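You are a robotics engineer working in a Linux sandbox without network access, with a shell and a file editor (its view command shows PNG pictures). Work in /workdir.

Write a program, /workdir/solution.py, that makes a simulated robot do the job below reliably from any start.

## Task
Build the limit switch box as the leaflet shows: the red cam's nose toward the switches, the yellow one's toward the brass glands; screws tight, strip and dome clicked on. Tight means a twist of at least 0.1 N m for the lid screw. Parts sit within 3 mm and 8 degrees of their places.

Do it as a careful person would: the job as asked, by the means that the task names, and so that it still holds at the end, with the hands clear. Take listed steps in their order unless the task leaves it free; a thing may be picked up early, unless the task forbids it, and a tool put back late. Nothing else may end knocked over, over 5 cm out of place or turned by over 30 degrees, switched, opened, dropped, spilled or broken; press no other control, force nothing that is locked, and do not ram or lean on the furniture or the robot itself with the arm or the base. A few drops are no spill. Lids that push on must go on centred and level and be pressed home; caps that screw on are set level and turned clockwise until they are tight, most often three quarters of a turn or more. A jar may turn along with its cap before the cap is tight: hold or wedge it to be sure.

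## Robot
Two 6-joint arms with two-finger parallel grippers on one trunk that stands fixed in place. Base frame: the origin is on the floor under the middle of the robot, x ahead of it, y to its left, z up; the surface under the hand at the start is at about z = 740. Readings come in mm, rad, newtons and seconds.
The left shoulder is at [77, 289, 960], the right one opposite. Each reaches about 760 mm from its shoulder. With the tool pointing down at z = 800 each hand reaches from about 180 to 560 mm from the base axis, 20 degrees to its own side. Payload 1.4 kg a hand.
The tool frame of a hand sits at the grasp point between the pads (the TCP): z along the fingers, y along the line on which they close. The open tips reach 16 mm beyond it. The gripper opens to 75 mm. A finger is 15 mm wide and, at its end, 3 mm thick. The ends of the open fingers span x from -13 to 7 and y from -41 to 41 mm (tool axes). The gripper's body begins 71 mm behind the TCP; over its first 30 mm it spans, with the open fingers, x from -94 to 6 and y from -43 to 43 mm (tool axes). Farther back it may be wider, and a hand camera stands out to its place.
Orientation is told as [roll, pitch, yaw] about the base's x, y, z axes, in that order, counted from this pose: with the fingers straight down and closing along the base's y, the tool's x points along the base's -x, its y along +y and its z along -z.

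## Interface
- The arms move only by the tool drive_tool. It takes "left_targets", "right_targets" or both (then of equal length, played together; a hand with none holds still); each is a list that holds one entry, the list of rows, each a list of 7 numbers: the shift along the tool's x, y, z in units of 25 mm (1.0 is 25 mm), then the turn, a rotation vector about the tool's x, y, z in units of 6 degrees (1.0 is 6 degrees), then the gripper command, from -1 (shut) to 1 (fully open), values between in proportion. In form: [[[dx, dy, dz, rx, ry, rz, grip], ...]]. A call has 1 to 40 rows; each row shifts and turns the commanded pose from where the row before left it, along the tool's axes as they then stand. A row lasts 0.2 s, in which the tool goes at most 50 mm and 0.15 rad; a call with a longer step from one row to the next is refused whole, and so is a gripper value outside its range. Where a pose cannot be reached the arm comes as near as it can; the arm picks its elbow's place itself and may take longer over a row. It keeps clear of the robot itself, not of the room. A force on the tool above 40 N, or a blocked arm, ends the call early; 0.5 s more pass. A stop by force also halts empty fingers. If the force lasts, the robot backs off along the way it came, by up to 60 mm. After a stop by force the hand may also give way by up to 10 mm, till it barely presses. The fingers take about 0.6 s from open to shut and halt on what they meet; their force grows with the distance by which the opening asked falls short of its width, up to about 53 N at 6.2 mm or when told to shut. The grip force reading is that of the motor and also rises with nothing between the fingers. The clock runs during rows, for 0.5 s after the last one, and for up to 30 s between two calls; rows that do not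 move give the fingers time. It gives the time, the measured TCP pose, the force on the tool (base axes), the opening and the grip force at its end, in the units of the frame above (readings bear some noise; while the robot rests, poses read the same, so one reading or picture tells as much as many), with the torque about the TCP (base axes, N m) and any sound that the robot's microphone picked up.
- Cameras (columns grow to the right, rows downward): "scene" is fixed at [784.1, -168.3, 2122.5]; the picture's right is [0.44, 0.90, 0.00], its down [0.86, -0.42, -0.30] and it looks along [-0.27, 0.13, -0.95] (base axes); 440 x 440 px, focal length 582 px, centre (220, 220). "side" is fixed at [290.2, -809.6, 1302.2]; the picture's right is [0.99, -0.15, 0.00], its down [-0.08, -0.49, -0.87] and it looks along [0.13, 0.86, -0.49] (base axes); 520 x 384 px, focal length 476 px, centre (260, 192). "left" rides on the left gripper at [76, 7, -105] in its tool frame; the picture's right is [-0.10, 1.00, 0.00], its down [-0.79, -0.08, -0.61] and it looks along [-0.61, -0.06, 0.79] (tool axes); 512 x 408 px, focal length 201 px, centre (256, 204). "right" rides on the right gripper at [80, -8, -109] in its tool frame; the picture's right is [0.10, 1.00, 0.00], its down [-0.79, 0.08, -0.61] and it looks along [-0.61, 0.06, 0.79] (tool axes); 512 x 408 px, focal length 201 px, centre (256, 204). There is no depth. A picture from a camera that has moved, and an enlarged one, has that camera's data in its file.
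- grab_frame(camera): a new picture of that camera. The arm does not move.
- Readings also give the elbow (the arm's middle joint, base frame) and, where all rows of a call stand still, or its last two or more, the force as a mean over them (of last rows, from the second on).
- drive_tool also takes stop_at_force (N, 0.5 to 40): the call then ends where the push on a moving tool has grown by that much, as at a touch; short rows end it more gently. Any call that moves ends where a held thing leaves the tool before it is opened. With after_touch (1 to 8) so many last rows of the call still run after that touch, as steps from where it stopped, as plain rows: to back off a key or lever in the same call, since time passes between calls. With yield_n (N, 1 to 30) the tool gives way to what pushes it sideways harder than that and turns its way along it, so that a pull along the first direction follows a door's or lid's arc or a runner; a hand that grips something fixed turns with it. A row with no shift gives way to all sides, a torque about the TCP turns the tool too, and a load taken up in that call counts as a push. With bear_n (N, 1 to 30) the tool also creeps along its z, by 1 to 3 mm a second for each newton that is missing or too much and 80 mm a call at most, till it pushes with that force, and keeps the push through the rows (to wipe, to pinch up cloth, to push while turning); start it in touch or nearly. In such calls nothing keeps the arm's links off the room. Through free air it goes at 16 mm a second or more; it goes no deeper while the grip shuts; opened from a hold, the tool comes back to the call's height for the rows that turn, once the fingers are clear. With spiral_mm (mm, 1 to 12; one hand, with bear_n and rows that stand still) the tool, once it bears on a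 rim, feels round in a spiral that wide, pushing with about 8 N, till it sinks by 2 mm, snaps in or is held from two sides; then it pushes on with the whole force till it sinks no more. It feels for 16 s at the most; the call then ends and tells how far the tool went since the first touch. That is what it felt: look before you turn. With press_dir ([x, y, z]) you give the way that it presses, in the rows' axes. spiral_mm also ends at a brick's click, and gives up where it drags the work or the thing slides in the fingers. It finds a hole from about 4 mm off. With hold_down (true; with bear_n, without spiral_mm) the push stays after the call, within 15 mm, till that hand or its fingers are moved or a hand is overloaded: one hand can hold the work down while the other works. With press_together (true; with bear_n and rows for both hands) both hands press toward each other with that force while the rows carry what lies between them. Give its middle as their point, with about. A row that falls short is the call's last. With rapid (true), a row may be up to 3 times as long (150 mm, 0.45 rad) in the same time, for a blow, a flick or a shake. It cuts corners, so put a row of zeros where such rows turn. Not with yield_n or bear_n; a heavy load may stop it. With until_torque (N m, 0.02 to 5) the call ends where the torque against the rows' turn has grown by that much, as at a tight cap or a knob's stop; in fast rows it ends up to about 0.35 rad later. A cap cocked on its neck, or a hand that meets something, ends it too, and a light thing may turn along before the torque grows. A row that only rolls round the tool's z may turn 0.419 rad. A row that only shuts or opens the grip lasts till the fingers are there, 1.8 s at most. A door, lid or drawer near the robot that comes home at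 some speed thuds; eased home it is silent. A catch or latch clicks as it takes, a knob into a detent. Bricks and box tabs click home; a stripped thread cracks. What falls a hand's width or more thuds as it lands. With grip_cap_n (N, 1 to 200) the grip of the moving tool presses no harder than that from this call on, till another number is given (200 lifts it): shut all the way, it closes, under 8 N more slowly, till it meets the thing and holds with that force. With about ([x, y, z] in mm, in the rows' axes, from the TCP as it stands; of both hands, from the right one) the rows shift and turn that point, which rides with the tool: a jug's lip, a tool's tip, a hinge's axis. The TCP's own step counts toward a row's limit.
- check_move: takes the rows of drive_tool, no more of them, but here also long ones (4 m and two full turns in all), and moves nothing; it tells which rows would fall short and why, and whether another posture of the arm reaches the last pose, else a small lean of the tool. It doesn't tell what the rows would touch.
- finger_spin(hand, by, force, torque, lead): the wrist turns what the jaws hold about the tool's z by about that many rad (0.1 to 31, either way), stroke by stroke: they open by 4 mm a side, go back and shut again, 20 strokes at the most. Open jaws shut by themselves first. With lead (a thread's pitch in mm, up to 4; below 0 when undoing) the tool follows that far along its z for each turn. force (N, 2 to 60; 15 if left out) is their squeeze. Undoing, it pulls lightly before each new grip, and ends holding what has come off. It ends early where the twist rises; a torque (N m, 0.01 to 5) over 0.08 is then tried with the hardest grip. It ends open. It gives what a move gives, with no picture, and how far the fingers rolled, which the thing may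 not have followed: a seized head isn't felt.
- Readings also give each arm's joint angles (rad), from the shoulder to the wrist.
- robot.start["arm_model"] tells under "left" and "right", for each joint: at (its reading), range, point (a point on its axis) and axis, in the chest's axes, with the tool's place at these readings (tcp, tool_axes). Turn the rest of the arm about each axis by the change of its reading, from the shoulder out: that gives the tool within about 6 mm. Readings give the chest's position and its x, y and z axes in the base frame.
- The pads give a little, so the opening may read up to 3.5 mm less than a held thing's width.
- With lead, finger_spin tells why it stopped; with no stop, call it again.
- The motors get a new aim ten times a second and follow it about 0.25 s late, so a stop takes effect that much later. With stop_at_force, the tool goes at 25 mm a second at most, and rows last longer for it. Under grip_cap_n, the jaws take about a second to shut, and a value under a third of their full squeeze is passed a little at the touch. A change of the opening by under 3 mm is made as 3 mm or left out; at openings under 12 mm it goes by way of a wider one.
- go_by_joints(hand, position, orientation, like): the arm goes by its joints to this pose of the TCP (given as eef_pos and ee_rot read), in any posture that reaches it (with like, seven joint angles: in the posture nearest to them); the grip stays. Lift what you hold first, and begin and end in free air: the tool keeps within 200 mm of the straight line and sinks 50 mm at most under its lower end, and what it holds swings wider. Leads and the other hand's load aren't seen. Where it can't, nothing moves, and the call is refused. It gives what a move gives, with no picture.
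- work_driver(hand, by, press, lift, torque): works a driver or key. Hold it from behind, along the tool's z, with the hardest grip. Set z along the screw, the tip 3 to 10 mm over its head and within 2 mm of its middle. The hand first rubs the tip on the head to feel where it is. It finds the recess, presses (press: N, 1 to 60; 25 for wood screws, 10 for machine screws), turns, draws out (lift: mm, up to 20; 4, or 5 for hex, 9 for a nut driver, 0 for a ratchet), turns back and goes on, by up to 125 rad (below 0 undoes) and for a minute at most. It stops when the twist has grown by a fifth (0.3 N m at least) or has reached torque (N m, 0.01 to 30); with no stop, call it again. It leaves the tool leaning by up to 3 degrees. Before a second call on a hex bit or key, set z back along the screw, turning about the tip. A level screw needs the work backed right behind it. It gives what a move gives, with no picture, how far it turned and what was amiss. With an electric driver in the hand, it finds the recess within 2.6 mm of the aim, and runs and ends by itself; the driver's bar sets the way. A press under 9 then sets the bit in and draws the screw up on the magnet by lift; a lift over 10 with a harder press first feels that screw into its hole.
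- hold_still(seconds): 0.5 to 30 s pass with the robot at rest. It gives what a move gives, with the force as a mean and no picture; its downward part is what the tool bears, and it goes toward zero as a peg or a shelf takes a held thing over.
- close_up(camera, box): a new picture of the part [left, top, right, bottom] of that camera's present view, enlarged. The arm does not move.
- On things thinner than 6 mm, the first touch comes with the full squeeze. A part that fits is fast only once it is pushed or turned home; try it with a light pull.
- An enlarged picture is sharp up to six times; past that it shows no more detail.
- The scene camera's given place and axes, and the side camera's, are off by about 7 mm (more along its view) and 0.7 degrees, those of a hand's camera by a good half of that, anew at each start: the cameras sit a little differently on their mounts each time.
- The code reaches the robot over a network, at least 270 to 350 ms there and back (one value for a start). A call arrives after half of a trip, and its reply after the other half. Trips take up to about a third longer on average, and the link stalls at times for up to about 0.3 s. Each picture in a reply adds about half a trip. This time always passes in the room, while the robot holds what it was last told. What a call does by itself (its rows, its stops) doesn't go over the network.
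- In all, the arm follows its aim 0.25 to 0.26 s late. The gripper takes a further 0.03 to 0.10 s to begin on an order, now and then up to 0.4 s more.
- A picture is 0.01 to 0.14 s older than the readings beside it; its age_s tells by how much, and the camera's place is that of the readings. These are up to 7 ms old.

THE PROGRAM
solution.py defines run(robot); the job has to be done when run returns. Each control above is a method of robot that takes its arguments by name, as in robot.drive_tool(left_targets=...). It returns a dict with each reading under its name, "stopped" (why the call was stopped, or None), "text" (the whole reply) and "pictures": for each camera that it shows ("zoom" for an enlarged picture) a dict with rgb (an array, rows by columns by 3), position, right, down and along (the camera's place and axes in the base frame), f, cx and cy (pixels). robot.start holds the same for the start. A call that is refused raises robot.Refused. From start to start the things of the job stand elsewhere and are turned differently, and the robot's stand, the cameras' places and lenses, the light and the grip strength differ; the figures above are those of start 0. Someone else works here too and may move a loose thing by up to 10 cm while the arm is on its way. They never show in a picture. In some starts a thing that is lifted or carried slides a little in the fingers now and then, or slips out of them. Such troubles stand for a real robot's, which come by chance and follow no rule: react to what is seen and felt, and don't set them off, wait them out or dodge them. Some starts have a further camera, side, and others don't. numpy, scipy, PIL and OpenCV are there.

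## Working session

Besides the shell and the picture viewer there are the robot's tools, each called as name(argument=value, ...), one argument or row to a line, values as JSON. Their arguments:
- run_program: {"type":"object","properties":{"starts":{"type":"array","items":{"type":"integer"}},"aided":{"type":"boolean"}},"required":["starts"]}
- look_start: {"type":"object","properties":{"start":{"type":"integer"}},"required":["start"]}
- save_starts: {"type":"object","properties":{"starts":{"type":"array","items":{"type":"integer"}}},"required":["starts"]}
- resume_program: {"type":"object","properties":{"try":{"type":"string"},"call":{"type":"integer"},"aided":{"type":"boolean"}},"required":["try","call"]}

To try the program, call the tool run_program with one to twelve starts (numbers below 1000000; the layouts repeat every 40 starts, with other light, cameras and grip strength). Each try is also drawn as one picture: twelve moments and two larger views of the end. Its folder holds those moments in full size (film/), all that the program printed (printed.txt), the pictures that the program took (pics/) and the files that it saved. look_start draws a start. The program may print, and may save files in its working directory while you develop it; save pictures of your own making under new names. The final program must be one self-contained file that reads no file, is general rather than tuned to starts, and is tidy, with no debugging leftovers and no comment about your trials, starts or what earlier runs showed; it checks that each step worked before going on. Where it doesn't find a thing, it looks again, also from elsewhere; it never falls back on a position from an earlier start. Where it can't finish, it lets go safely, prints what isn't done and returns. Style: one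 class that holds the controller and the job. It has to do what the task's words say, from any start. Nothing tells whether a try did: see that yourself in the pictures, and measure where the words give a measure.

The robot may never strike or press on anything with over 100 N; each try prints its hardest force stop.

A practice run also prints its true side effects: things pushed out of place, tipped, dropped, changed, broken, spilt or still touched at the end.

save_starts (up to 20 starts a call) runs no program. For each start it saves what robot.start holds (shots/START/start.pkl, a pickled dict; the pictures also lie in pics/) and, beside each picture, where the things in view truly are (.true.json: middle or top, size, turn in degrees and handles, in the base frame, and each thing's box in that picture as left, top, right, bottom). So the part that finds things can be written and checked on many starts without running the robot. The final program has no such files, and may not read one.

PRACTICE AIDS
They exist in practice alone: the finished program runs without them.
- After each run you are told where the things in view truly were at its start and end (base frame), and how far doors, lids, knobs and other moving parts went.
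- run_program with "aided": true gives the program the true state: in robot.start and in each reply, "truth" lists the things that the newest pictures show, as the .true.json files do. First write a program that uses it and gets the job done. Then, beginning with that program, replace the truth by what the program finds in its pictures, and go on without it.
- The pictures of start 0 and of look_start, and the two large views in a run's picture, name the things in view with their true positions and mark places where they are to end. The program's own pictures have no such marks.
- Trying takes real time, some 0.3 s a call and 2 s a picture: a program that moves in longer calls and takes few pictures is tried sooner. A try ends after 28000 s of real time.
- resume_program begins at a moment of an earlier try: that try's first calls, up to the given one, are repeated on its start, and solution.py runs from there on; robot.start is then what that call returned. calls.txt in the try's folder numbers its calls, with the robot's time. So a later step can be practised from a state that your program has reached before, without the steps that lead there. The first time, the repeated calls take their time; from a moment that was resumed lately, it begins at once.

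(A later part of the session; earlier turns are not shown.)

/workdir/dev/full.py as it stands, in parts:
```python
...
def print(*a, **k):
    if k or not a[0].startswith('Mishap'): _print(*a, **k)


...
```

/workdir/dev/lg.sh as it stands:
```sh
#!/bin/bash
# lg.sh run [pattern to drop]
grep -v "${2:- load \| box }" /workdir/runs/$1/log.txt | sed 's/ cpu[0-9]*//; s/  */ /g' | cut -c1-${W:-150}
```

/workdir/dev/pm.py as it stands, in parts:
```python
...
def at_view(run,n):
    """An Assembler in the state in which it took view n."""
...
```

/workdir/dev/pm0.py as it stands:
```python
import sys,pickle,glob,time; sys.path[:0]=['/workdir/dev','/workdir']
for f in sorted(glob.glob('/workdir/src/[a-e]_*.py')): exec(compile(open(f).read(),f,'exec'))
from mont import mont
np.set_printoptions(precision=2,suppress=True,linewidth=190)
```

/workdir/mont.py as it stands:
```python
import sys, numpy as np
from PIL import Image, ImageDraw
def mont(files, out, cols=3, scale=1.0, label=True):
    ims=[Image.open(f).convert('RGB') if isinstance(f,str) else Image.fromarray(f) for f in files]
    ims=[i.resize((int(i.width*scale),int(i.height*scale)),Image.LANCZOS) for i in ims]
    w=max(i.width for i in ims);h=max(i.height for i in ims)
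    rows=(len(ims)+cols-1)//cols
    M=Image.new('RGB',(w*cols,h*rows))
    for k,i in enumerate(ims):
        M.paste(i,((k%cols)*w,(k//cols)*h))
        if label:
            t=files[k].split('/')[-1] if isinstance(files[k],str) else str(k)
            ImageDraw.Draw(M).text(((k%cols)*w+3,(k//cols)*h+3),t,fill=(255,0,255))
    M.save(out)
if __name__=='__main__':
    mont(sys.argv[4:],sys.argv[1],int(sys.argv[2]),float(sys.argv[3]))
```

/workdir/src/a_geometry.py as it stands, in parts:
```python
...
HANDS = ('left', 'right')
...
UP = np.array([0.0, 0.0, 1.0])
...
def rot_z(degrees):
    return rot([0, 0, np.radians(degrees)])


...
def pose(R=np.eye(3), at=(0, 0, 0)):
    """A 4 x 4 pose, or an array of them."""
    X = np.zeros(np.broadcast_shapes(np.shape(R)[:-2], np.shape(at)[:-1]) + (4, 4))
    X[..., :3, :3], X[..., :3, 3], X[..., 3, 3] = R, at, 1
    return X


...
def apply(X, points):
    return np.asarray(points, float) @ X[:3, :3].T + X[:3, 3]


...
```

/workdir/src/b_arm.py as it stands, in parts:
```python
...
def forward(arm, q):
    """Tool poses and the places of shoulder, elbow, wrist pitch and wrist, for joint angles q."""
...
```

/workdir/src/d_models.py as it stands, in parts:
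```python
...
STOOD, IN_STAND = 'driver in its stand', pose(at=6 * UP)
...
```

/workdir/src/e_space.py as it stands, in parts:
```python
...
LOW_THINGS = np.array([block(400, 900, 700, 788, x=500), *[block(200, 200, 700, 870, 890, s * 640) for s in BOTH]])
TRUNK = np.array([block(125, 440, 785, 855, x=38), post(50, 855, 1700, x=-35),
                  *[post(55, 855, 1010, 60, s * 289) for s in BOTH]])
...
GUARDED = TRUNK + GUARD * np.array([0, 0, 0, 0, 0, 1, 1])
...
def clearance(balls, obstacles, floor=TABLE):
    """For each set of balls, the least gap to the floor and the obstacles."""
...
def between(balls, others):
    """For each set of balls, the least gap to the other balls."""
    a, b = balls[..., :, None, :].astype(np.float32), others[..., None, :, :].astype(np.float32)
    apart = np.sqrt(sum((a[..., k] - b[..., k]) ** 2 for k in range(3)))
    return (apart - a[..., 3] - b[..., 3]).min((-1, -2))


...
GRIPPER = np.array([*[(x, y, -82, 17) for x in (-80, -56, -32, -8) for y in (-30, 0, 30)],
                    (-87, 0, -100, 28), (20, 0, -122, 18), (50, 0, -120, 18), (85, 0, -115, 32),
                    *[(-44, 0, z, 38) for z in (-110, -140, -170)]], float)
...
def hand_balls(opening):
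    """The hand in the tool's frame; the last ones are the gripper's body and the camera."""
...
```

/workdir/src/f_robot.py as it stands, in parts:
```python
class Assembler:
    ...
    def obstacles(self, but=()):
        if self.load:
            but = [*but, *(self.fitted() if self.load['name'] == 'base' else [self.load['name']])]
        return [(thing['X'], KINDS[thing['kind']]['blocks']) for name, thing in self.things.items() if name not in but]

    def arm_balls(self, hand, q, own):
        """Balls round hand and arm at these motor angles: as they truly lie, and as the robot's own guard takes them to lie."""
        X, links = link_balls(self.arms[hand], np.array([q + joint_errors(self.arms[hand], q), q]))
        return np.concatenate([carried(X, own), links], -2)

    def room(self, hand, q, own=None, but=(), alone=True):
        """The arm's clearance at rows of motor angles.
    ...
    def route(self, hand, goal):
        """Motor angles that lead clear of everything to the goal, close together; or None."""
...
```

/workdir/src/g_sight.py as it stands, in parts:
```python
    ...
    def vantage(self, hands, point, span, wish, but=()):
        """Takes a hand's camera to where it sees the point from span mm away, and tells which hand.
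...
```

```bash
cd /workdir/dev; export OMP_NUM_THREADS=1 OPENBLAS_NUM_THREADS=1; cat > t_a.py <<'E'
from pm import *
a=at_view('037_start56',52)
a.unseen=LOW_THINGS
for h in HANDS:
    q=a.aim[h][None]
    own=hand_balls(75)
    b=a.arm_balls(h,q,own); large=b[...,len(own)-len(GRIPPER):,:]
    print(h,q,a.room(h,q),a.room(h,q,alone=False))
    print(' true',clearance(b[0],[(np.eye(4),np.vstack([TRUNK,a.unseen])),*a.obstacles()]),'guard',clearance(b[1],[(np.eye(4),GUARDED)],0),'self',between(large[0,:,:16],large[0,:,-10:-3])+15)
print(a.parked, a.things.keys())
print(a.vantage(['right'],apply(a.things['base']['X'],50*UP),260,lambda al,q:0*al[:,0]))
E
python3 t_a.py; for s in 58 67 60; do W=200 ./lg.sh 037_start$s | tail -12; echo; done
```

```text
[39 84s] misses [0.55 0.58 0.54 0.6 0.94 0.36] [1.29 1.41 0.8 1.01 2.11 0.78]
[42 92s] sight left 0.66 0.53 [-0.82 2.31 -1.68 0. 0. 0. ]
[42 92s] misses [0.53 0.74 0.45 0.58 0.81 0.32] [1.24 1.53 0.79 1.05 2.41 0.86]
[45 96s] sight left 0.62 0.5 [-0.03 1.6 0.1 -0. 0.01 0. ]
[45 96s] misses [0.46 0.86 0.48 0.56 0.97 0.41] [1.24 1.38 0.8 1.06 2.24 1.08]
[45 96s] STATE find_the_base
[52 112s] candidates driver in its stand [(1.12, array([645., 276.]))]
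[52 112s] large driver in its stand 1.01 [596.21 263.67 736.48] 179.66
[52 112s] flat leaflet 0.56 [691.36 -24.15 735.99] -8.14
[55 136s] sight right 0.65 0.54 [ 0.43 -1.39 -1.12 -0.01 -0. 0. ]
[55 136s] misses [0.43 0.72 0.44 0.73 0.86 0.43] [1.48 1.32 0.79 1.4 2.24 1.08]
[55 136s] FAILED () the right camera lost sight of the base

[31 59s] misses [0.71 0.93 0.9 0.25 0.38 0.58] [1.38 1.9 2.45 0.52 0.62 1.05]
[35 73s] sight left 0.64 0.52 [ -7.83 25.05 -27.94 0.03 0.05 0.04]
[35 73s] misses [0.6 0.78 0.72 0.2 0.33 0.47] [1.37 1.96 2.43 0.51 0.59 1.05]
[38 78s] sight left 0.62 0.51 [ 4.65 -0.54 7.78 -0. -0.01 -0.01]
[38 78s] misses [0.75 0.73 0.66 0.23 0.33 0.56] [1.37 1.95 2.42 0.48 0.49 1.15]
[41 86s] sight left 0.7 0.6 [-1.02 -2.4 2.18 -0. -0. 0. ]
[41 86s] misses [0.75 0.91 0.84 0.28 0.34 0.45] [1.41 1.93 2.4 0.51 0.51 1.24]
[41 86s] STATE find_the_base
[48 104s] candidates driver in its stand [(1.14, array([722., 261.])), (0.1, array([521., 80.])), (0.06, array([ 761., -152.]))]
[48 104s] large driver in its stand 1.12 [657.85 251.93 738.5 ] 2.54
[48 104s] flat leaflet 0.37 [767.22 -30.24 739.35] 8.06
[48 104s] FAILED () the right camera lost sight of the base

[170 549s] STATE find_the_parts
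[170 549s] SITE 22.05 14.45 [ 521.58 -115.07] -109.4 [470. 10.] -155.0
[171 582s] MISHAP the right arm found no way
[174 591s] SITE 22.03 14.8 [ 521.4 -113.03] -109.21 [470. 10.] -155.0
[175 625s] MISHAP the left arm found no way
[178 634s] SITE 21.99 15.02 [ 520.53 -113.84] -109.25 [470. 10.] -155.0
[178 634s] MISHAP the right arm found no way
[183 709s] SITE 22.01 15.18 [ 521.72 -114.22] -109.57 [470. 10.] -155.0
[184 744s] MISHAP the right arm found no way
[187 754s] SITE 22.05 15.26 [ 521.57 -113.36] -109.24 [460. 20.] 10.0
[187 754s] MISHAP the right arm found no way
[187 754s] FAILED () it went wrong 5 times
Traceback (most recent call last):
  File "/workdir/dev/t_a.py", line 3, in <module>
    a.unseen=LOW_THINGS
    ^^^^^^^^
AttributeError: 'tuple' object has no attribute 'unseen' and no __dict__ for setting new attributes
```

```bash
cd /workdir/dev; export OMP_NUM_THREADS=1 OPENBLAS_NUM_THREADS=1; sed -n 81,91p pm.py; sed -i 's/^a=at_view/a,v=at_view/' t_a.py; python3 t_a.py
```

```text
def at_view(run,n):
    """An Assembler in the state in which it took view n."""
    from fake import Assembler, Fake, Rot
    v=loadview(run,n); f=Fake(int(run.split('start')[1])%40); a=Assembler(f); a.__dict__.update(v['state'])
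    for h in HANDS:
        X=v['read'] if h==v['hand'] else forward(a.arms[h],a.aim[h])[0]
        f.now[h+'_eef_pos']=X[:3,3]; f.now[h+'_ee_rot']=Rot.from_matrix(X[:3,:3]@DOWN).as_euler('xyz'); f.now[h+'_grip_width']=a.load['width'] if a.held(h) else a.opening[h]
    f.now.update(text='',stopped=None); a.now=f.now
    return a,v
np.set_printoptions(precision=2,suppress=True,linewidth=180)
def nearest(a,h,q,opening=20,n=3):
left [[1.1  0.1  1.45 1.4  0.   0.  ]] [29.25] [29.25]
 true [36.32] guard [29.25] self [83.27]
right [[-0.19  0.12  1.28  1.18  0.21  0.13]] [28.98] [28.98]
 true [36.01] guard [28.98] self [102.59]
{'left'} dict_keys(['base'])
right
```

```bash
cd /workdir/dev; export OMP_NUM_THREADS=1 OPENBLAS_NUM_THREADS=1; cat > t_a.py <<'E'
from pm import *
import time
a,v=at_view('037_start56',52)
a.unseen=LOW_THINGS
a.things[STOOD]=dict(kind=STOOD,X=pose(rot_z(-174.48),[576.36,314.54,738.47]))
a.things['leaflet']=dict(kind='leaflet',X=pose(rot_z(7),[676.92,15.85,740.31]))
stations=a.stations['right']; print(stations)
def wish(along, q):
    novelty = np.min([np.linalg.norm((q - earlier) * [2, 2, 2, 1, 1, 0.6], axis=1) for earlier in stations], 0)
    return 4 * np.maximum(along[:, 2] + 0.7, 0) - np.minimum(novelty, 2)
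tr=a.travel
def travel(h,q):
    t=time.time(); r=a.route(h,q); print(h,q,a.room(h,q[None]),a.room(h,q[None],alone=False),r is not None,time.time()-t); return False
a.travel=travel
for _ in range(2): print(a.vantage(['right'],apply(a.things['base']['X'],50*UP),260,wish,['base']))
E
python3 t_a.py
```

```text
[array([1.1 , 0.1 , 1.45, 1.4 , 0.  , 0.  ]), array([ 0.82, -0.03,  2.04,  0.29, -0.15, -1.67]), array([ 1.19,  0.24,  1.96,  0.22, -0.5 ,  1.54]), array([ 0.77, -0.1 ,  2.14,  0.45,  0.03,  1.78]), array([ 1.13,  0.36,  1.35,  0.9 , -0.45,  1.55])]
right [ 0.41  1.06  0.76  0.7   0.71 -0.92] [24.87] [24.87] False 2.138417959213257
right [ 1.25  1.21  0.81  0.55 -0.94  1.25] [23.44] [23.44] False 3.2920572757720947
right [ 0.59  1.02  0.79  0.76  0.21 -0.17] [20.65] [20.65] False 2.31166672706604
right [0.54 1.04 0.69 0.94 0.68 0.89] [22.47] [22.47] False 1.9426207542419434
right [0.44 1.   0.81 0.81 0.86 1.2 ] [21.33] [21.33] False 2.236985445022583
None
right [0.67 1.02 0.74 0.91 0.49 1.53] [20.29] [20.29] False 2.3492820262908936
right [ 0.35  1.04  1.01  0.62  0.79 -1.36] [24.32] [24.32] False 2.539228677749634
right [ 0.47  1.11  0.75  0.91  0.46 -1.37] [26.51] [26.51] False 2.5213069915771484
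right [ 1.28  1.21  0.75  0.81 -0.99  1.16] [25.89] [25.89] False 2.650820732116699
right [ 0.46  1.04  0.76  0.77  0.73 -0.45] [22.94] [22.94] False 1.9621031284332275
None
```

```bash
cd /workdir/dev; export OMP_NUM_THREADS=1 OPENBLAS_NUM_THREADS=1; cat > t_a.py <<'E'
from pm import *
import time
a,v=at_view('037_start56',52)
a.unseen=LOW_THINGS
a.things[STOOD]=dict(kind=STOOD,X=pose(rot_z(-174.48),[576.36,314.54,738.47]))
a.things['leaflet']=dict(kind='leaflet',X=pose(rot_z(7),[676.92,15.85,740.31]))
h='right'
q=np.linspace(a.aim[h],[ 0.41,1.06,0.76,0.7,0.71,-0.92],12)
own=hand_balls(75)
b=a.arm_balls(h,q,own); large=b[...,len(own)-len(GRIPPER):,:]
print(a.room(h,q),a.room(h,q,alone=False))
print(' true',clearance(b[0],[(np.eye(4),np.vstack([TRUNK,a.unseen])),*a.obstacles()]),'\nguard',clearance(b[1],[(np.eye(4),GUARDED)],0),'\nself',between(large[0,:,:16],large[0,:,-10:-3])+15)
for k in range(-10,0): print(k,clearance(b[1][:,k:k+1 or None],[(np.eye(4),GUARDED)],0))
print(a.arms[h]['root'], forward(a.arms[h],q[0])[1])
E
python3 t_a.py
```

```text
[28.98 27.16 24.4  21.15 18.51 16.63 15.63 15.58 16.5  18.36 21.1  24.61] [28.98 27.16 24.4  21.15 18.51 16.63 15.63 15.58 16.5  18.36 21.1  24.61]
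 true [36.01 34.19 31.54 29.11 27.21 25.9  25.26 25.32 26.1  27.59 29.74 32.51] 
guard [28.98 27.16 24.4  21.15 18.51 16.63 15.63 15.58 16.5  18.36 21.1  24.61] 
self [102.59 103.59 104.32 104.73 104.83 104.59 104.01 103.1  101.88 100.34  97.63  93.57]
-10 [28.98 27.16 24.4  21.15 18.51 16.63 15.63 15.58 16.5  18.36 21.1  24.61]
-9 [40. 40. 40. 40. 40. 40. 40. 40. 40. 40. 40. 40.]
-8 [40. 40. 40. 40. 40. 40. 40. 40. 40. 40. 40. 40.]
-7 [40. 40. 40. 40. 40. 40. 40. 40. 40. 40. 40. 40.]
-6 [40. 40. 40. 40. 40. 40. 40. 40. 40. 40. 40. 40.]
-5 [40. 40. 40. 40. 40. 40. 40. 40. 40. 40. 40. 40.]
-4 [40. 40. 40. 40. 40. 40. 40. 40. 40. 40. 40. 40.]
-3 [40. 40. 40. 40. 40. 40. 40. 40. 40. 40. 40. 40.]
-2 [40. 40. 40. 40. 40. 40. 40. 40. 40. 40. 40. 40.]
-1 [40. 40. 40. 40. 40. 40. 40. 40. 40. 40. 40. 40.]
[  60.  -300.   959.9] [[  79.68 -303.77  959.9 ]
 [ 110.49 -309.68 1222.07]
 [ 337.26 -353.17 1323.83]
 [ 376.37 -360.68 1261.47]]
```

```bash
cd /workdir; cat src/i_plan.py src/j_handle.py
```

```text
    # ------------------------------------------------------------ planning a grip

    def trouble(self, hand, tools, openings, rises, but, press=0, least=0.7):
        """What it costs to work at each tool pose, coming down from the rises above it and pressing by so many N.

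        It is infinite where a joint's limit is near, or less than the least room is left.
        """
        arm = self.arms[hand]
        room, slack = np.full(len(tools), FAR), np.where(tools[:, 2, 2] < -0.4, 1.0, 0.0)
        openings = np.broadcast_to(np.round(openings), len(tools))
        for rise in rises:
            left = np.flatnonzero((room > least) & (slack > 0.05))
            q, spare = motor_joints(arm, shifted(tools[left], rise * way_out(tools[left])))
            if press and rise == rises[0]:
                aim = q - press * wind_up(arm, q)
                guard = clearance(self.arm_balls(hand, aim, hand_balls(20))[1], [(np.eye(4), GUARDED)], 0)
                spare = np.where(guard > 0, np.minimum(spare, joint_room(arm, aim) + 0.04), 0)
            slack[left] = np.minimum(slack[left], spare)
            for opening in set(openings[left]):
                these = (openings[left] == opening) & (spare > 0.05)
                if these.any():
                    gaps = self.room(hand, q[these], hand_balls(opening), but)
                    room[left[these]] = np.minimum(room[left[these]], gaps)
        cost = 1.5 * np.maximum(1 - room / 7, 0) ** 2 + 25 * np.maximum(0.3 - slack, 0) ** 2 + 2 * (1 + tools[:, 2, 2])
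        cost += 3 * np.maximum(0.7 - room, 0)
        for off in (tools - tool for which, tool in self.mishaps if which == hand):
            cost += 2 * np.exp(-(off[:, :2, 3] ** 2).sum(1) / 60 ** 2 - (off[:, :3, :3] ** 2).sum((1, 2)) / 0.6 ** 2)
        return np.where((room > least) & (slack > 0.05), cost, np.inf)

    def blindness(self, hand, tools, costs, point, but):
        """The costs of these tool poses, raised where the point is hidden from the hand's camera."""
        index = np.flatnonzero(np.isfinite(costs))
        sight = point + ((tools[index] @ self.mount[hand])[:, None, :3, 3] - point) * np.geomspace(0.05, 1, 22)[:, None]
        room = clearance(np.concatenate([sight, 0 * sight[..., :1]], -1), [(np.eye(4), TRUNK), *self.obstacles(but)], 0)
        return costs + np.bincount(index, np.clip(1.5 - 0.5 * room, 0, 3), len(costs))

    def pick_costs(self, hand, name, X, index, askew=False):
        """For these holds of a part at X: the cost of picking it up, and its twin pose that allows this."""
        kind_ = self.things[name]['kind']
        tools, widths, costs = (column[index] for column in holds(kind_, askew))
        twins = X @ KINDS[kind_]['twins']
        at = (twins[:, None] @ tools).reshape(-1, 4, 4)
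        cost = self.trouble(hand, at, np.tile(np.minimum(widths + 11, WIDE), len(twins)), (0, HOVER, 10, 30), [name],
                            least=0.7 - 4.5 * askew)
        cost = self.blindness(hand, shifted(at, 20 * UP), cost, apply(X, model_of(kind_)['middle']), [name, *PLATES])
        cost = cost.reshape(len(twins), -1)
        return cost.min(0) + costs, twins[cost.argmin(0)]

    def seat_costs(self, hand, name, tools, widths):
        """For these holds of a part: the cost of bringing it to its seat, and the twin seat that allows this."""
        step, box = STEPS[name], self.things['base']['X']
        seats = step['seat'] @ KINDS[step['kind']]['twins']
        at = (box @ seats[:, None] @ tools).reshape(-1, 4, 4)
        level = np.abs(at[:, 2, 1]) < 0.1
        cost = np.full(len(at), np.inf)
        cost[level] = self.trouble(hand, at[level], np.tile(widths + 7, len(seats))[level],
                                   (0, step['clear'] + 30, 8, 20, 40), [name], 20 * step['click'])
        if name in SCREWS:
            mouth = apply(box @ step['seat'], step['entry'] * UP)
            cost = self.blindness(hand, shifted(at, step['entry'] * UP), cost, mouth, [name])
        eye_level = at[:, 2, :3] @ unit(self.mount[hand][:3, 3] - 12 * UP)
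        cost = (cost + 8 * step['click'] * (1 + at[:, 2, 2]) + 10 * np.maximum(0.65 - eye_level, 0) ** 2).reshape(len(seats), -1)
        return cost.min(0), seats[cost.argmin(0)]

    def plan_lean(self, hand, name, G):
        """A cost, and the lean in the fingers with which a screw goes best to its seat, give or take 5 degrees."""
        leans = np.arange(-20, 21, 5)
        costs = self.seat_costs(hand, name, inverse(leant(G, leans)), np.full(len(leans), 10))[0]
        costs = (costs[:-2] + costs[1:-1] + costs[2:]) / 3
        return costs.min(), leans[1 + costs.argmin()]

    def settled(self, name):
        """A part's pose, raised or lowered till it rests on the table or a plate."""
        X = self.things[name]['X']
        points = apply(X, model_of(self.things[name]['kind'])['point'])
        plates = [(self.things[plate]['X'], KINDS[plate]['blocks']) for plate in PLATES if plate in self.things]
        shifts = np.arange(-8, 8, 0.25)
        room = clearance(np.c_[points, np.zeros(len(points))] + shifts[:, None, None] * [0, 0, 1, 0], plates)
        return shifted(X, shifts[np.argmax(room > 0.4)] * UP) if room[0] < 0.4 < room[-1] else X

    def plan(self, name, askew=False):
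        """The best next move of a part: straight to its seat, or to a spot where it can be taken better."""
        X, options = self.settled(name), [dict(cost=np.inf)]
        tools, widths, costs = holds(STEPS[name]['kind'])
        picks = {hand: self.pick_costs(hand, name, X, slice(None), askew) for hand in HANDS}
        seats = {hand: self.seat_costs(hand, name, tools, widths) for hand in HANDS}
        for hand, (cost, _) in seats.items() if name in SCREWS else ():
            swings = (np.abs(leaning(inverse(tools))) < 80) & (widths == 11)
            cost[swings] = np.minimum(cost[swings], 0.5 + self.plan_lean(hand, name, UPENDED)[0])

        def option(hand, k, cost, **goal):
            tool, width, _ = (column[k] for column in holds(STEPS[name]['kind'], askew))
            return dict(cost=cost, hand=hand, tool=tool, width=width, twin=inverse(X) @ picks[hand][1][k], askew=askew, **goal)

        def cheapest(cost):
            index = np.argsort(cost + self.dice.uniform(0, 1.5, len(cost)))[:60]
            return index[np.isfinite(cost[index])]

        for hand in () if askew else HANDS:
            cost = picks[hand][0] + seats[hand][0]
            options.append(option(hand, cost.argmin(), cost.min(), seat=seats[hand][1][cost.argmin()]))
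        takes = {hand: cheapest(picks[hand][0]) for hand in HANDS}
        gives = {hand: cheapest(seats[hand][0] + costs) for hand in HANDS}
        for put, lying, cost in self.stopovers(name) if any(map(len, takes.values())) else ():
            least = min(option['cost'] for option in options)
            onward = np.inf if least > REGRIP + cost else -1
            for hand, index in gives.items():
                if len(index) and onward > 0:
                    onward = min(onward, (self.pick_costs(hand, name, lying, index)[0] + seats[hand][0][index]).min())
            onward = min(onward, 30 + 10 * (1 - abs(lying[2, :3] @ KINDS[STEPS[name]['kind']]['rests'][0][2])))
            for hand, index in takes.items():
                if len(index) and 0 < onward < least - REGRIP - cost:
                    put_cost, poses = self.pick_costs(hand, name, put, index, askew)
                    total = 0.5 * (picks[hand][0][index] + put_cost) + onward + REGRIP + cost
                    options.append(option(hand, index[total.argmin()], total.min(), put=poses[total.argmin()]))
        best = min(options, key=lambda option: option['cost'])
        if np.isinf(best['cost']) and askew:
            raise RuntimeError(f'no grip reaches the {name}')
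        return best if np.isfinite(best['cost']) else self.plan(name, True)

    def stopovers(self, name):
        """Poses on free spots at which a part could be let go: each with how it will then lie, and a cost."""
        kind_ = STEPS[name]['kind']
        radius = model_of(kind_)['radius']
        grid = np.array([(x, y, TABLE + 4) for x in range(290, 480, 15) for y in range(-400, 401, 15)], float)
        spot = np.array([(x, y, 0, 0) for x in range(-99, 100, 9) for y in range(-99, 100, 9) if np.hypot(x, y) < radius + 12], float)
        rims = grid[:, None] + np.c_[ring(radius + 10, n=8), np.zeros(8)]
        on_plate = self.taken(rims.reshape(-1, 3), but=[other for other in self.things if other not in PLATES]).reshape(-1, 8)
        grid[:, 2] = TABLE + 8 * on_plate.all(1)
        free = clearance(np.c_[grid + 3 * UP, 0 * grid[:, 0]][:, None] + spot, self.obstacles([name]), 0) > 0
        free &= ~self.taken(grid + 4 * UP, radius + 22, [name, *PLATES])
        merit = np.where(free, self.dice.uniform(0, 20, len(grid)) - 0.3 * np.abs(grid[:, 0] - 360), -np.inf)
        spots = []
        for y in (0, 170, -170, 0, 330, -330):
            best = np.argmax(merit - 0.5 * np.abs(grid[:, 1] - y))
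            if np.isfinite(merit[best]):
                spots.append(grid[best])
            merit[np.linalg.norm(grid - grid[best], axis=1) < 60] = -np.inf
        usual, *others = KINDS[kind_]['rests']
        ways = [(usual, usual, 0)]
        if abs(self.things[name]['X'][2, :3] @ usual[2]) < 0.8:
            ways += [(lean @ usual, usual, 3) for turn in (22, -22) for lean in (rot_x(turn), rot_y(turn))]
        ways += [(rest, rest, 5) for rest in others] + ([(self.things[name]['X'][:3, :3], usual, 15)] if self.load else [])
        for (R, rest, cost), spot, turn in itertools.product(ways, spots, range(0, 360, 45)):
            spin = rot_z(turn + self.dice.uniform(0, 45))
            yield *(shifted(resting(kind_, spin @ way, spot), (spot[2] - TABLE + 0.5) * UP) for way in (R, rest)), cost

    def plan_aside(self):
        """Where the load can be let go as it is held, if need be from a little above the table."""
        hand, name = self.load['hand'], self.load['name']
        puts, costs = zip(*[(shifted(put, drop * UP) @ twin, cost + drop) for put, _, cost in self.stopovers(name)
                            for twin in KINDS[self.load['kind']]['twins'] for drop in (0, 5, 12)])
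        costs = costs + self.trouble(hand, np.array(puts) @ inverse(self.load['G']), self.load['width'] + 9, (0, HOVER), [name])
        if np.isinf(costs.min()):
            raise RuntimeError(f'there is no spot to put the {name} down')
        return puts[costs.argmin()]

    def site_trouble(self, site):
        """How much harder than usual the near parts are to take, and the screws to put in, with the box standing there."""
        known, self.things = self.things, {name: dict(thing) for name, thing in self.things.items()}
        self.move_box(site)
        near = [name for name in STEPS if name not in self.fitted() and size(gap(site, self.things[name]['X']), 0) < 180]
        costs = [min(self.pick_costs(hand, name, self.settled(name), slice(1, None, 3))[0].min() for hand in HANDS) for name in near]
        self.things['lid'].update(X=site @ STEPS['lid']['seat'])
        costs += [min(self.plan_lean(hand, name, UPENDED)[0] for hand in HANDS) for name in SCREWS]
        self.things = known
        return np.clip(np.array(costs) - 3, 0, [4] * len(near) + [12, 12]).sum()

    def plan_site(self):
        """A move of the base to where both arms can work on it, slanting and clear of the parts; None if it stands well."""
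        X = self.things['base']['X']
        x, y, turn = np.array([(*X[:2, 3], heading(X)), *itertools.product(
            range(290, 481, 10), range(-170, 211, 10), (10, 25, 40, 55, 190, 205, 220, 235))]).T
        sites = pose(axis_turns(2, np.radians(turn)), np.c_[x, y, np.full(len(x), TABLE)])
        foot = np.array([(a, b, 4, 0) for a in range(-70, 71, 20) for b in (-42, 0, 42)], float)
        level = clearance(carried(sites, foot), self.obstacles(self.fitted()), 0) > 8
        room = clearance(carried(sites, filling(np.array([block(88, 50, 0, 32)]))), self.obstacles([*self.fitted(), *PLATES]), 0)
        costs = ((x - 370) / 70) ** 2 + ((y - 50) / 130) ** 2 + (((turn + 62) % 180 - 90) / 22) ** 2 + 3 * (1 - room / FAR) ** 2
        cost_at = functools.cache(lambda k: costs[k] + self.site_trouble(sites[k]))
        worth = cost_at(0) - 1.5 + 10 * (angle(X[:3, 2], UP) > 2.5)
        better = np.flatnonzero(level & (room > 10) & (costs < worth))
        better, best = better[np.argsort(costs[better])], dict(cost=np.inf)
        tools, widths, _ = holds('base')
        for hand in HANDS if len(better) else ():
            picks = self.pick_costs(hand, 'base', X, slice(None))[0]
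            index = np.flatnonzero(picks < picks.min() + 4)
            for k in better[np.unique((len(better) * np.linspace(0, 0.999, 60) ** 2).astype(int))] if len(index) else ():
                move = 0.3 * (picks[index] + self.pick_costs(hand, 'base', sites[k], index)[0])
                if costs[k] + move.min() < best['cost'] - 0.3 and cost_at(k) < min(worth, best['cost'] - move.min()):
                    best = dict(cost=cost_at(k) + move.min(), hand=hand, tool=tools[index[move.argmin()]], width=widths[0],
                                twin=np.eye(4), put=sites[k])
        self.note('SITE', cost_at(0), best['cost'], X[:2, 3], heading(X), best.get('put', X)[:2, 3], heading(best.get('put', X)))
        return best if 'put' in best else None

    # ------------------------------------------------------------ picking up and letting go

    def watch(self, hand, name, reach):
        """Takes a new look at a part that lies on the table, unless it is hidden."""
        thing = self.things[name]
        model = model_of(thing['kind'])
        view = self.facing(self.look(hand, apply(thing['X'], model['middle']), model['radius'] + reach + 4), [name])
        if in_sight(view, apply(thing['X'], model['point'][::len(model['point']) // 60])).mean() < 0.3:
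            return
        X, _, firm = track(model, thing['X'], loosened(thing['firm'], 0.2 * reach, 0.1 * reach), view, reach)
        quality = judge(thing['kind'], X, [view])[0]
        self.note('watch', name, quality, np.degrees(np.linalg.norm(gap(thing['X'], X)[3:])), gap(thing['X'], X)[:3])
        if quality < KINDS[thing['kind']]['least'] - 0.12:
            raise RuntimeError(f'the {name} is not where it was')
        thing.update(X=unspun(thing['kind'], X, thing['X']), firm=firm)

    def pick(self, name, plan):
        hand, thing = plan['hand'], self.things[name]
        thing['X'] = thing['X'] @ plan['twin']

        def short_by(rise):
            return drawn_back(thing['X'] @ plan['tool'], rise, name)

        self.go_to(hand, short_by(HOVER))
        self.set_grip(hand, WIDE if name == 'driver' else plan['width'] + 11)
        self.watch(hand, name, 12)
        if self.room(hand, motor_joints(self.arms[hand], short_by(6)[None])[0], GRIPPER, [name])[0] < -4:
            raise RuntimeError(f'there is no room for this grip on the {name}')
        for rise in (30, 9):
            self.reach(hand, short_by(rise), 3)
            self.watch(hand, name, 4)
        self.glide(hand, short_by(0), 3, calm=7)
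        self.set_grip(hand, plan['width'] - PINCH if name in SCREWS and 'seat' in plan else 0, grip_cap_n=KINDS[thing['kind']]['squeeze'])
        self.note('grip', name, self.width(hand), plan['width'], self.now[f'{hand}_grip_force'], gap(self.tool(hand), short_by(0))[:3])
        if not (3 if plan.get('askew') else plan['width'] - 4.5) < self.width(hand) < plan['width'] + 3:
            raise RuntimeError(f'the fingers missed the {name}')
        G, tool = inverse(plan['tool']), self.tool(hand)
        self.load = dict(hand=hand, name=name, kind=thing['kind'], home=thing['X'], host='base',
                         G=G, taken=G, slid=False, width=self.width(hand))
        gently, in_all = (70, 86) if name == 'driver' else (14, HOVER)
        self.glide(hand, shifted(tool, gently * upward(tool)), 4)
        self.glide(hand, shifted(tool, in_all * upward(tool)), 15)
        self.note('sag', gap(shifted(tool, in_all * UP), self.tool(hand)) * [1, 1, 1, 57, 57, 57], self.now[f'{hand}_ft_force'])
        self.watch_load()
        if not (self.load['seen'] or plan.get('askew')):
            self.put_down(self.load['home'])
            raise RuntimeError(f'the {name} is not seen in the fingers')

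    def watch_load(self):
        """Sees how the load sits in the fingers: as it was taken, or else as it has slid. Returns the views."""
        hand, name, kind_ = (self.load[key] for key in ('hand', 'name', 'kind'))
        model = model_of(kind_)
        spots = [(90 * UP, 80), (5 * UP, 24)] if name == 'driver' else [(model['middle'], model['radius'] + 12)]
        views = [self.look(hand, apply(self.things[name]['X'], point), radius) for point, radius in spots]
        seen, tool = [self.facing(view, [name]) for view in views], views[0]['tool']
        sunk = kind_ in ('screw', 'driver') and not in_sight(seen[-1], apply(self.things[name]['X'], [2 * UP]))[0]
        if kind_ == 'screw' and not sunk:
            self.load['taken'] = swung_screw(self.load['taken'], seen[0])
        taken = tool @ self.load['taken']
        grasp = tool[:3, :3], apply(tool, 10 * UP) - taken[:3, 3]
        held = best_fit(model, [taken], seen, 2, model['fine'], (taken, firmness([1, 0.5, 1], [1.2, 3, 1.2], *grasp)), 2)[0]
        swung = [tool @ pose(rot_y(turn), 10 * UP) @ pose(at=-10 * UP) @ self.load['taken']
                 for turn in np.arange(-4, 5) * min(6, 250 / model['radius'])]
        slid = best_fit(model, [held, *search(model, swung, seen[0], 9 + 0.07 * model['radius'], 2)], seen,
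                        min(0.2 * model['radius'], 6), model['fine'], (taken, firmness([5, 0.7, 5], [2, 12, 2], *grasp)), 3)[0]
        quality, other = (judge(kind_, X, seen)[0] for X in (held, slid))
        self.note('load', name, quality, other, gap(self.load['taken'], inverse(tool) @ held) * [1, 1, 1, 57, 57, 57])
        if not sunk and other > max(quality + 0.07 * (model['radius'] < SMALL), KINDS[kind_]['least'] - 0.1):
            self.note('SLID', gap(self.load['taken'], inverse(tool) @ slid) * [1, 1, 1, 57, 57, 57])
            quality, held = other, slid
            self.load.update(taken=inverse(tool) @ slid, slid=self.load['slid'] or size(gap(taken, slid), 30) > 2.5)
        self.load['seen'] = quality > KINDS[kind_]['least'] - 0.2
        if self.load['seen']:
            self.load['G'], self.things[name]['X'] = inverse(tool) @ held, held
        return views

    def let_go(self, rise):
        """Opens the fingers a little, and draws them back from the load."""
        hand, name, self.load = self.load['hand'], self.load['name'], None
        self.set_grip(hand, WIDE if name == 'driver' else self.width(hand) + 8)
        tool = self.tool(hand)
        self.glide(hand, drawn_back(tool, 14, name), 4)
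        self.glide(hand, drawn_back(tool, rise, name), 15)

    def put_down(self, put):
        """Sets the load down at this pose."""
        hand = self.load['hand']
        self.go_to(hand, shifted(put @ inverse(self.load['G']), HOVER * UP))
        self.watch_load()
        tool = put @ inverse(self.load['G'])
        self.reach(hand, shifted(tool, 8 * UP))
        for height in range(5, -12, -3):
            self.glide(hand, shifted(tool, height * UP), 1, 1.2)
            self.note('lower', height, self.tool(hand)[2, 3] - tool[2, 3], self.now[f'{hand}_ft_force'])
            if self.tool(hand)[2, 3] - tool[2, 3] - height > 3:
                break
        self.glide(hand, shifted(self.tool(hand), -UP))
        self.let_go(HOVER)

    # ------------------------------------------------------------ fitting a part

    def fitted(self):
        return ['base', *(name for name, thing in self.things.items() if 'seat' in thing)]

    def move_box(self, X):
        self.things['base']['X'] = X
        for name in self.fitted()[1:]:
            self.things[name]['X'] = X @ self.things[name]['seat']

    def box(self):
        """The model of the box as far as it is built."""
        names = [name for name in self.fitted()[1:] if name not in INSIDE or 'lid' not in self.fitted()]
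        return box_model(tuple((self.things[name]['kind'], *self.things[name]['seat'].ravel()) for name in names))

    def watch_box(self, hand, reach, *more):
        """Takes a new look at the box. Tells whether it is within reach of where it was, for all that the camera shows."""
        before, model = self.things['base']['X'], self.box()
        views = [self.facing(view, self.fitted()) for view in (self.look(hand, apply(before, 55 * UP), 92 + reach), *more)]
        if len(visible_edges(model, before, views[0], 5000)[0]) < 100:
            return True
        prior = before, firmness(0.4 * reach, 0.15 * reach, about=55 * UP)
        X, score, H = best_fit(model, [before], views, reach, 0.25, prior, 3 if reach > 4 else 0)
        self.note('box', score, gap(before, X) * [1, 1, 1, 57, 57, 57], np.sqrt(np.diag(np.linalg.inv(H + prior[1])))[:3])
        if score > BOX_FITS:
            self.move_box(X)
        return score > BOX_FITS or reach < 12 and self.watch_box(hand, 12, *more)

    def find_box(self):
        """Looks for the box anew from high above, round where it was. Returns the hand that has found it."""
        def standing(X, place):
            return pose(rot_z(heading(X)), [*place[:2], TABLE])

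        before, model = standing(self.things['base']['X'], self.things['base']['X'][:, 3]), self.box()
        for attempt in range(6):
            self.move_box(before)
            middle, wanted = apply(before, 50 * UP), unit([*self.dice.normal(0, 0.4, 2), -1])
            hand = self.vantage(HANDS, middle, 300 + 15 * attempt, lambda along, q: -3 * along @ wanted, list(self.things))
            if hand:
                view, most = self.look(hand, middle, 210 + 20 * attempt), 50 if attempt < 2 else 180
                guesses = search(model, [before @ pose(rot_z(turn)) for turn in range(-most, most, 10)], view, 120 + 20 * attempt, 4)
                guesses = [standing(X, on_level(view, project(view, apply(X, 50 * UP)), TABLE + 50)) for X in guesses]
                X = best_fit(model, [before, *guesses], [view], 10, 0.8, (before, firmness([200, 200, 5], [4, 4, 360])), 3)[0]
                self.move_box(X)
                if self.watch_box(hand, 12):
                    return hand
        self.move_box(before)
        raise LookupError('the box was lost from sight')

    def offset(self, seat, reach=3):
        """Looks how far the load is from its seat: a shift and a turn, in the axes of what it goes into."""
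        hand, name, host = (self.load[key] for key in ('hand', 'name', 'host'))
        views = self.watch_load()
        if host == 'base' and not self.watch_box(hand, reach, *views):
            raise RuntimeError('the box is not where it was')
        off = gap(seat, inverse(self.things[host]['X']) @ self.things[name]['X'])
        self.note('OFFSET', off * [1, 1, 1, 57, 57, 57], self.now[f"{hand}_ft_force"])
        return off

    def over(self, seat, height):
        """The tool's pose at which the load is this high above its seat."""
        return self.things[self.load['host']]['X'] @ shifted(seat, height * UP) @ inverse(self.load['G'])

    def line_up(self, seat, height):
        for _ in range(3):
            self.reach(self.load['hand'], self.over(seat, height), 2)
            off = self.offset(seat)
            if np.hypot(*off[:2]) < 0.9 and np.linalg.norm(off[3:]) < np.radians(1.2):
                break

    def engage(self, seat, entry):
        """Lines the load up over the mouth of its guides and works it in. Returns its height over the seat."""
        hand, name = self.load['hand'], self.load['name']
        for radius in (1.8, 2.4, 3.2):
            self.line_up(seat, entry + 4)
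            if self.load['slid'] and np.isinf(self.trouble(hand, self.over(seat, 1)[None], self.load['width'] + 7, [0], [name])[0]):
                raise RuntimeError(f'the {name} has slid too far in the fingers')
            aside = np.zeros(3)
            for _ in range(3):
                self.glide(hand, self.over(shifted(seat, aside), entry - 1), 1, 1)
                self.rub(hand, self.over(shifted(seat, aside), entry - 1), radius)
                off = self.offset(seat)
                if off[2] < entry - 1.8:
                    return off[2]
                aside -= 0.8 * np.clip(off[:3] - [0, 0, entry - 0.5], -2, 2)
        raise RuntimeError(f'the {name} did not find its guides')

    def insert(self, seat, step):
        """Brings the load over its seat and down its guides."""
        hand, jams = self.load['hand'], 0
        self.go_to(hand, self.over(seat, step['clear'] + 30))
        self.offset(seat, 8)
        self.reach(hand, self.over(seat, step['clear'] + 10), 3)
        self.offset(seat)
        height = self.engage(seat, step['entry'])
        while height > 1.2:
            self.glide(hand, self.over(seat, max(height - 18, -3)), 1.6, 1.2 + 0.5 * jams)
            before, height = height, self.offset(seat)[2]
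            if height > before - 1:
                if height < (6 if step['click'] else 4 if self.load['name'] in SCREWS else 2.2):
                    break
                jams += 1
                self.glide(hand, self.over(seat, height + 3), 3)
                if jams > 3:
                    raise RuntimeError(f"the {self.load['name']} did not go down")
        if step['click']:
            self.press_home(seat)

    def press_home(self, seat):
        """Presses ever harder till the load clicks, then tries it with a light pull."""
        hand = self.load['hand']
        for force in (9, 15, 21, 27, 33):
            self.press(hand, force)
            self.note('press', force, self.now[f'{hand}_ft_force'])
            if 'heard:' in self.heard:
                break
        self.press(hand, 1)
        self.offset(seat)
        self.press(hand, -3)
        if self.offset(seat)[2] > 2:
            raise RuntimeError(f"the {self.load['name']} did not click home")

    def swing_screw(self, lean):
        """Strokes the held screw against the lid's boss, which swings it in the fingers to this lean."""
        hand, side = self.load['hand'], np.sign(lean - leaning(self.load['G']))
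        first, last = -side * leaning(self.load['G']), -side * lean
        hold = pose(rot_z(90 - 90 * side) @ DOWN) @ pose(at=-apply(self.load['G'], HEAD * UP))
        frames = pose(axis_turns(2, np.radians(np.arange(0, 360, 15))))
        frame = frames[self.trouble(hand, self.things['base']['X'] @ frames @ shifted(hold, (40, 0, 112)), 11, (0, 50), SCREWS).argmin()]

        def at(slant, outward, upward=0):
            radius, height = (np.interp(slant, SWING[:, 0], SWING[:, column]) for column in (1, 2))
            return self.things['base']['X'] @ frame @ shifted(hold, (radius + outward, 0, height + upward))

        self.go_to(hand, at(first, 7, 50))
        if not self.watch_box(hand, 8):
            raise RuntimeError('the box is not where it was')
        self.reach(hand, at(first, 7, 6), 2)
        self.watch_box(hand, 4)
        self.glide(hand, at(first, 4), 3)
        for slant in np.arange(first, max(last, 25), -15):
            self.glide(hand, at(slant, -6), 2)
        push = 2
        for _ in range(5):
            self.glide(hand, at(last, -push), 1.5)
            short = side * apply(inverse(self.tool(hand)), at(last, 0)[:3, 3])[0]
            self.note('push', push, short, apply(inverse(self.things['base']['X'] @ frame) @ self.tool(hand) @ self.load['G'], HEAD * UP), self.now[f'{hand}_ft_force'])
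            if short < 0.6:
                break
            push += min(short + 0.5, 4)
        self.glide(hand, at(last, 8), 4)
        self.glide(hand, at(last, 8, 40))
        self.watch_load()
        self.note('UPEND', lean, leaning(self.load['G']), apply(self.load['G'], HEAD * UP))

    def confirm(self, hand, name, seat):
        """Looks whether a part sits in its seat, if need be from other sides. If so it is part of the box from now on."""
        kind_, model = STEPS[name]['kind'], model_of(STEPS[name]['kind'])
        for attempt in range(3):
            middle, wanted = apply(self.things['base']['X'] @ seat, model['middle']), unit([*self.dice.normal(0, 0.8, 2), -1])
            if attempt:
                hand = self.vantage(HANDS, middle + 8 * UP, 200 + model['radius'], lambda along, q: -3 * along @ wanted,
                                    [name, *(set(self.fitted()) - {'lid'})]) or hand
            view = self.look(hand, middle, model['radius'] + 12)
            self.watch_box(hand, 6, view)
            X, seen = self.things['base']['X'] @ seat, [self.facing(view, [name])]
            Y = best_fit(model, [X], seen, 3, model['fine'], (X, firmness(1.5, 3)), 2)[0]
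            quality = judge(kind_, Y, seen)[0]
            self.note('CONFIRM', name, quality, gap(X, Y) * [1, 1, 1, 57, 57, 57])
            if quality > KINDS[kind_]['least'] + 0.1 and size(gap(X, Y), 20) < 2.8 + 0.012 * model['radius']:
                self.things[name].update(X=X, seat=seat)
                return True
        return False
```

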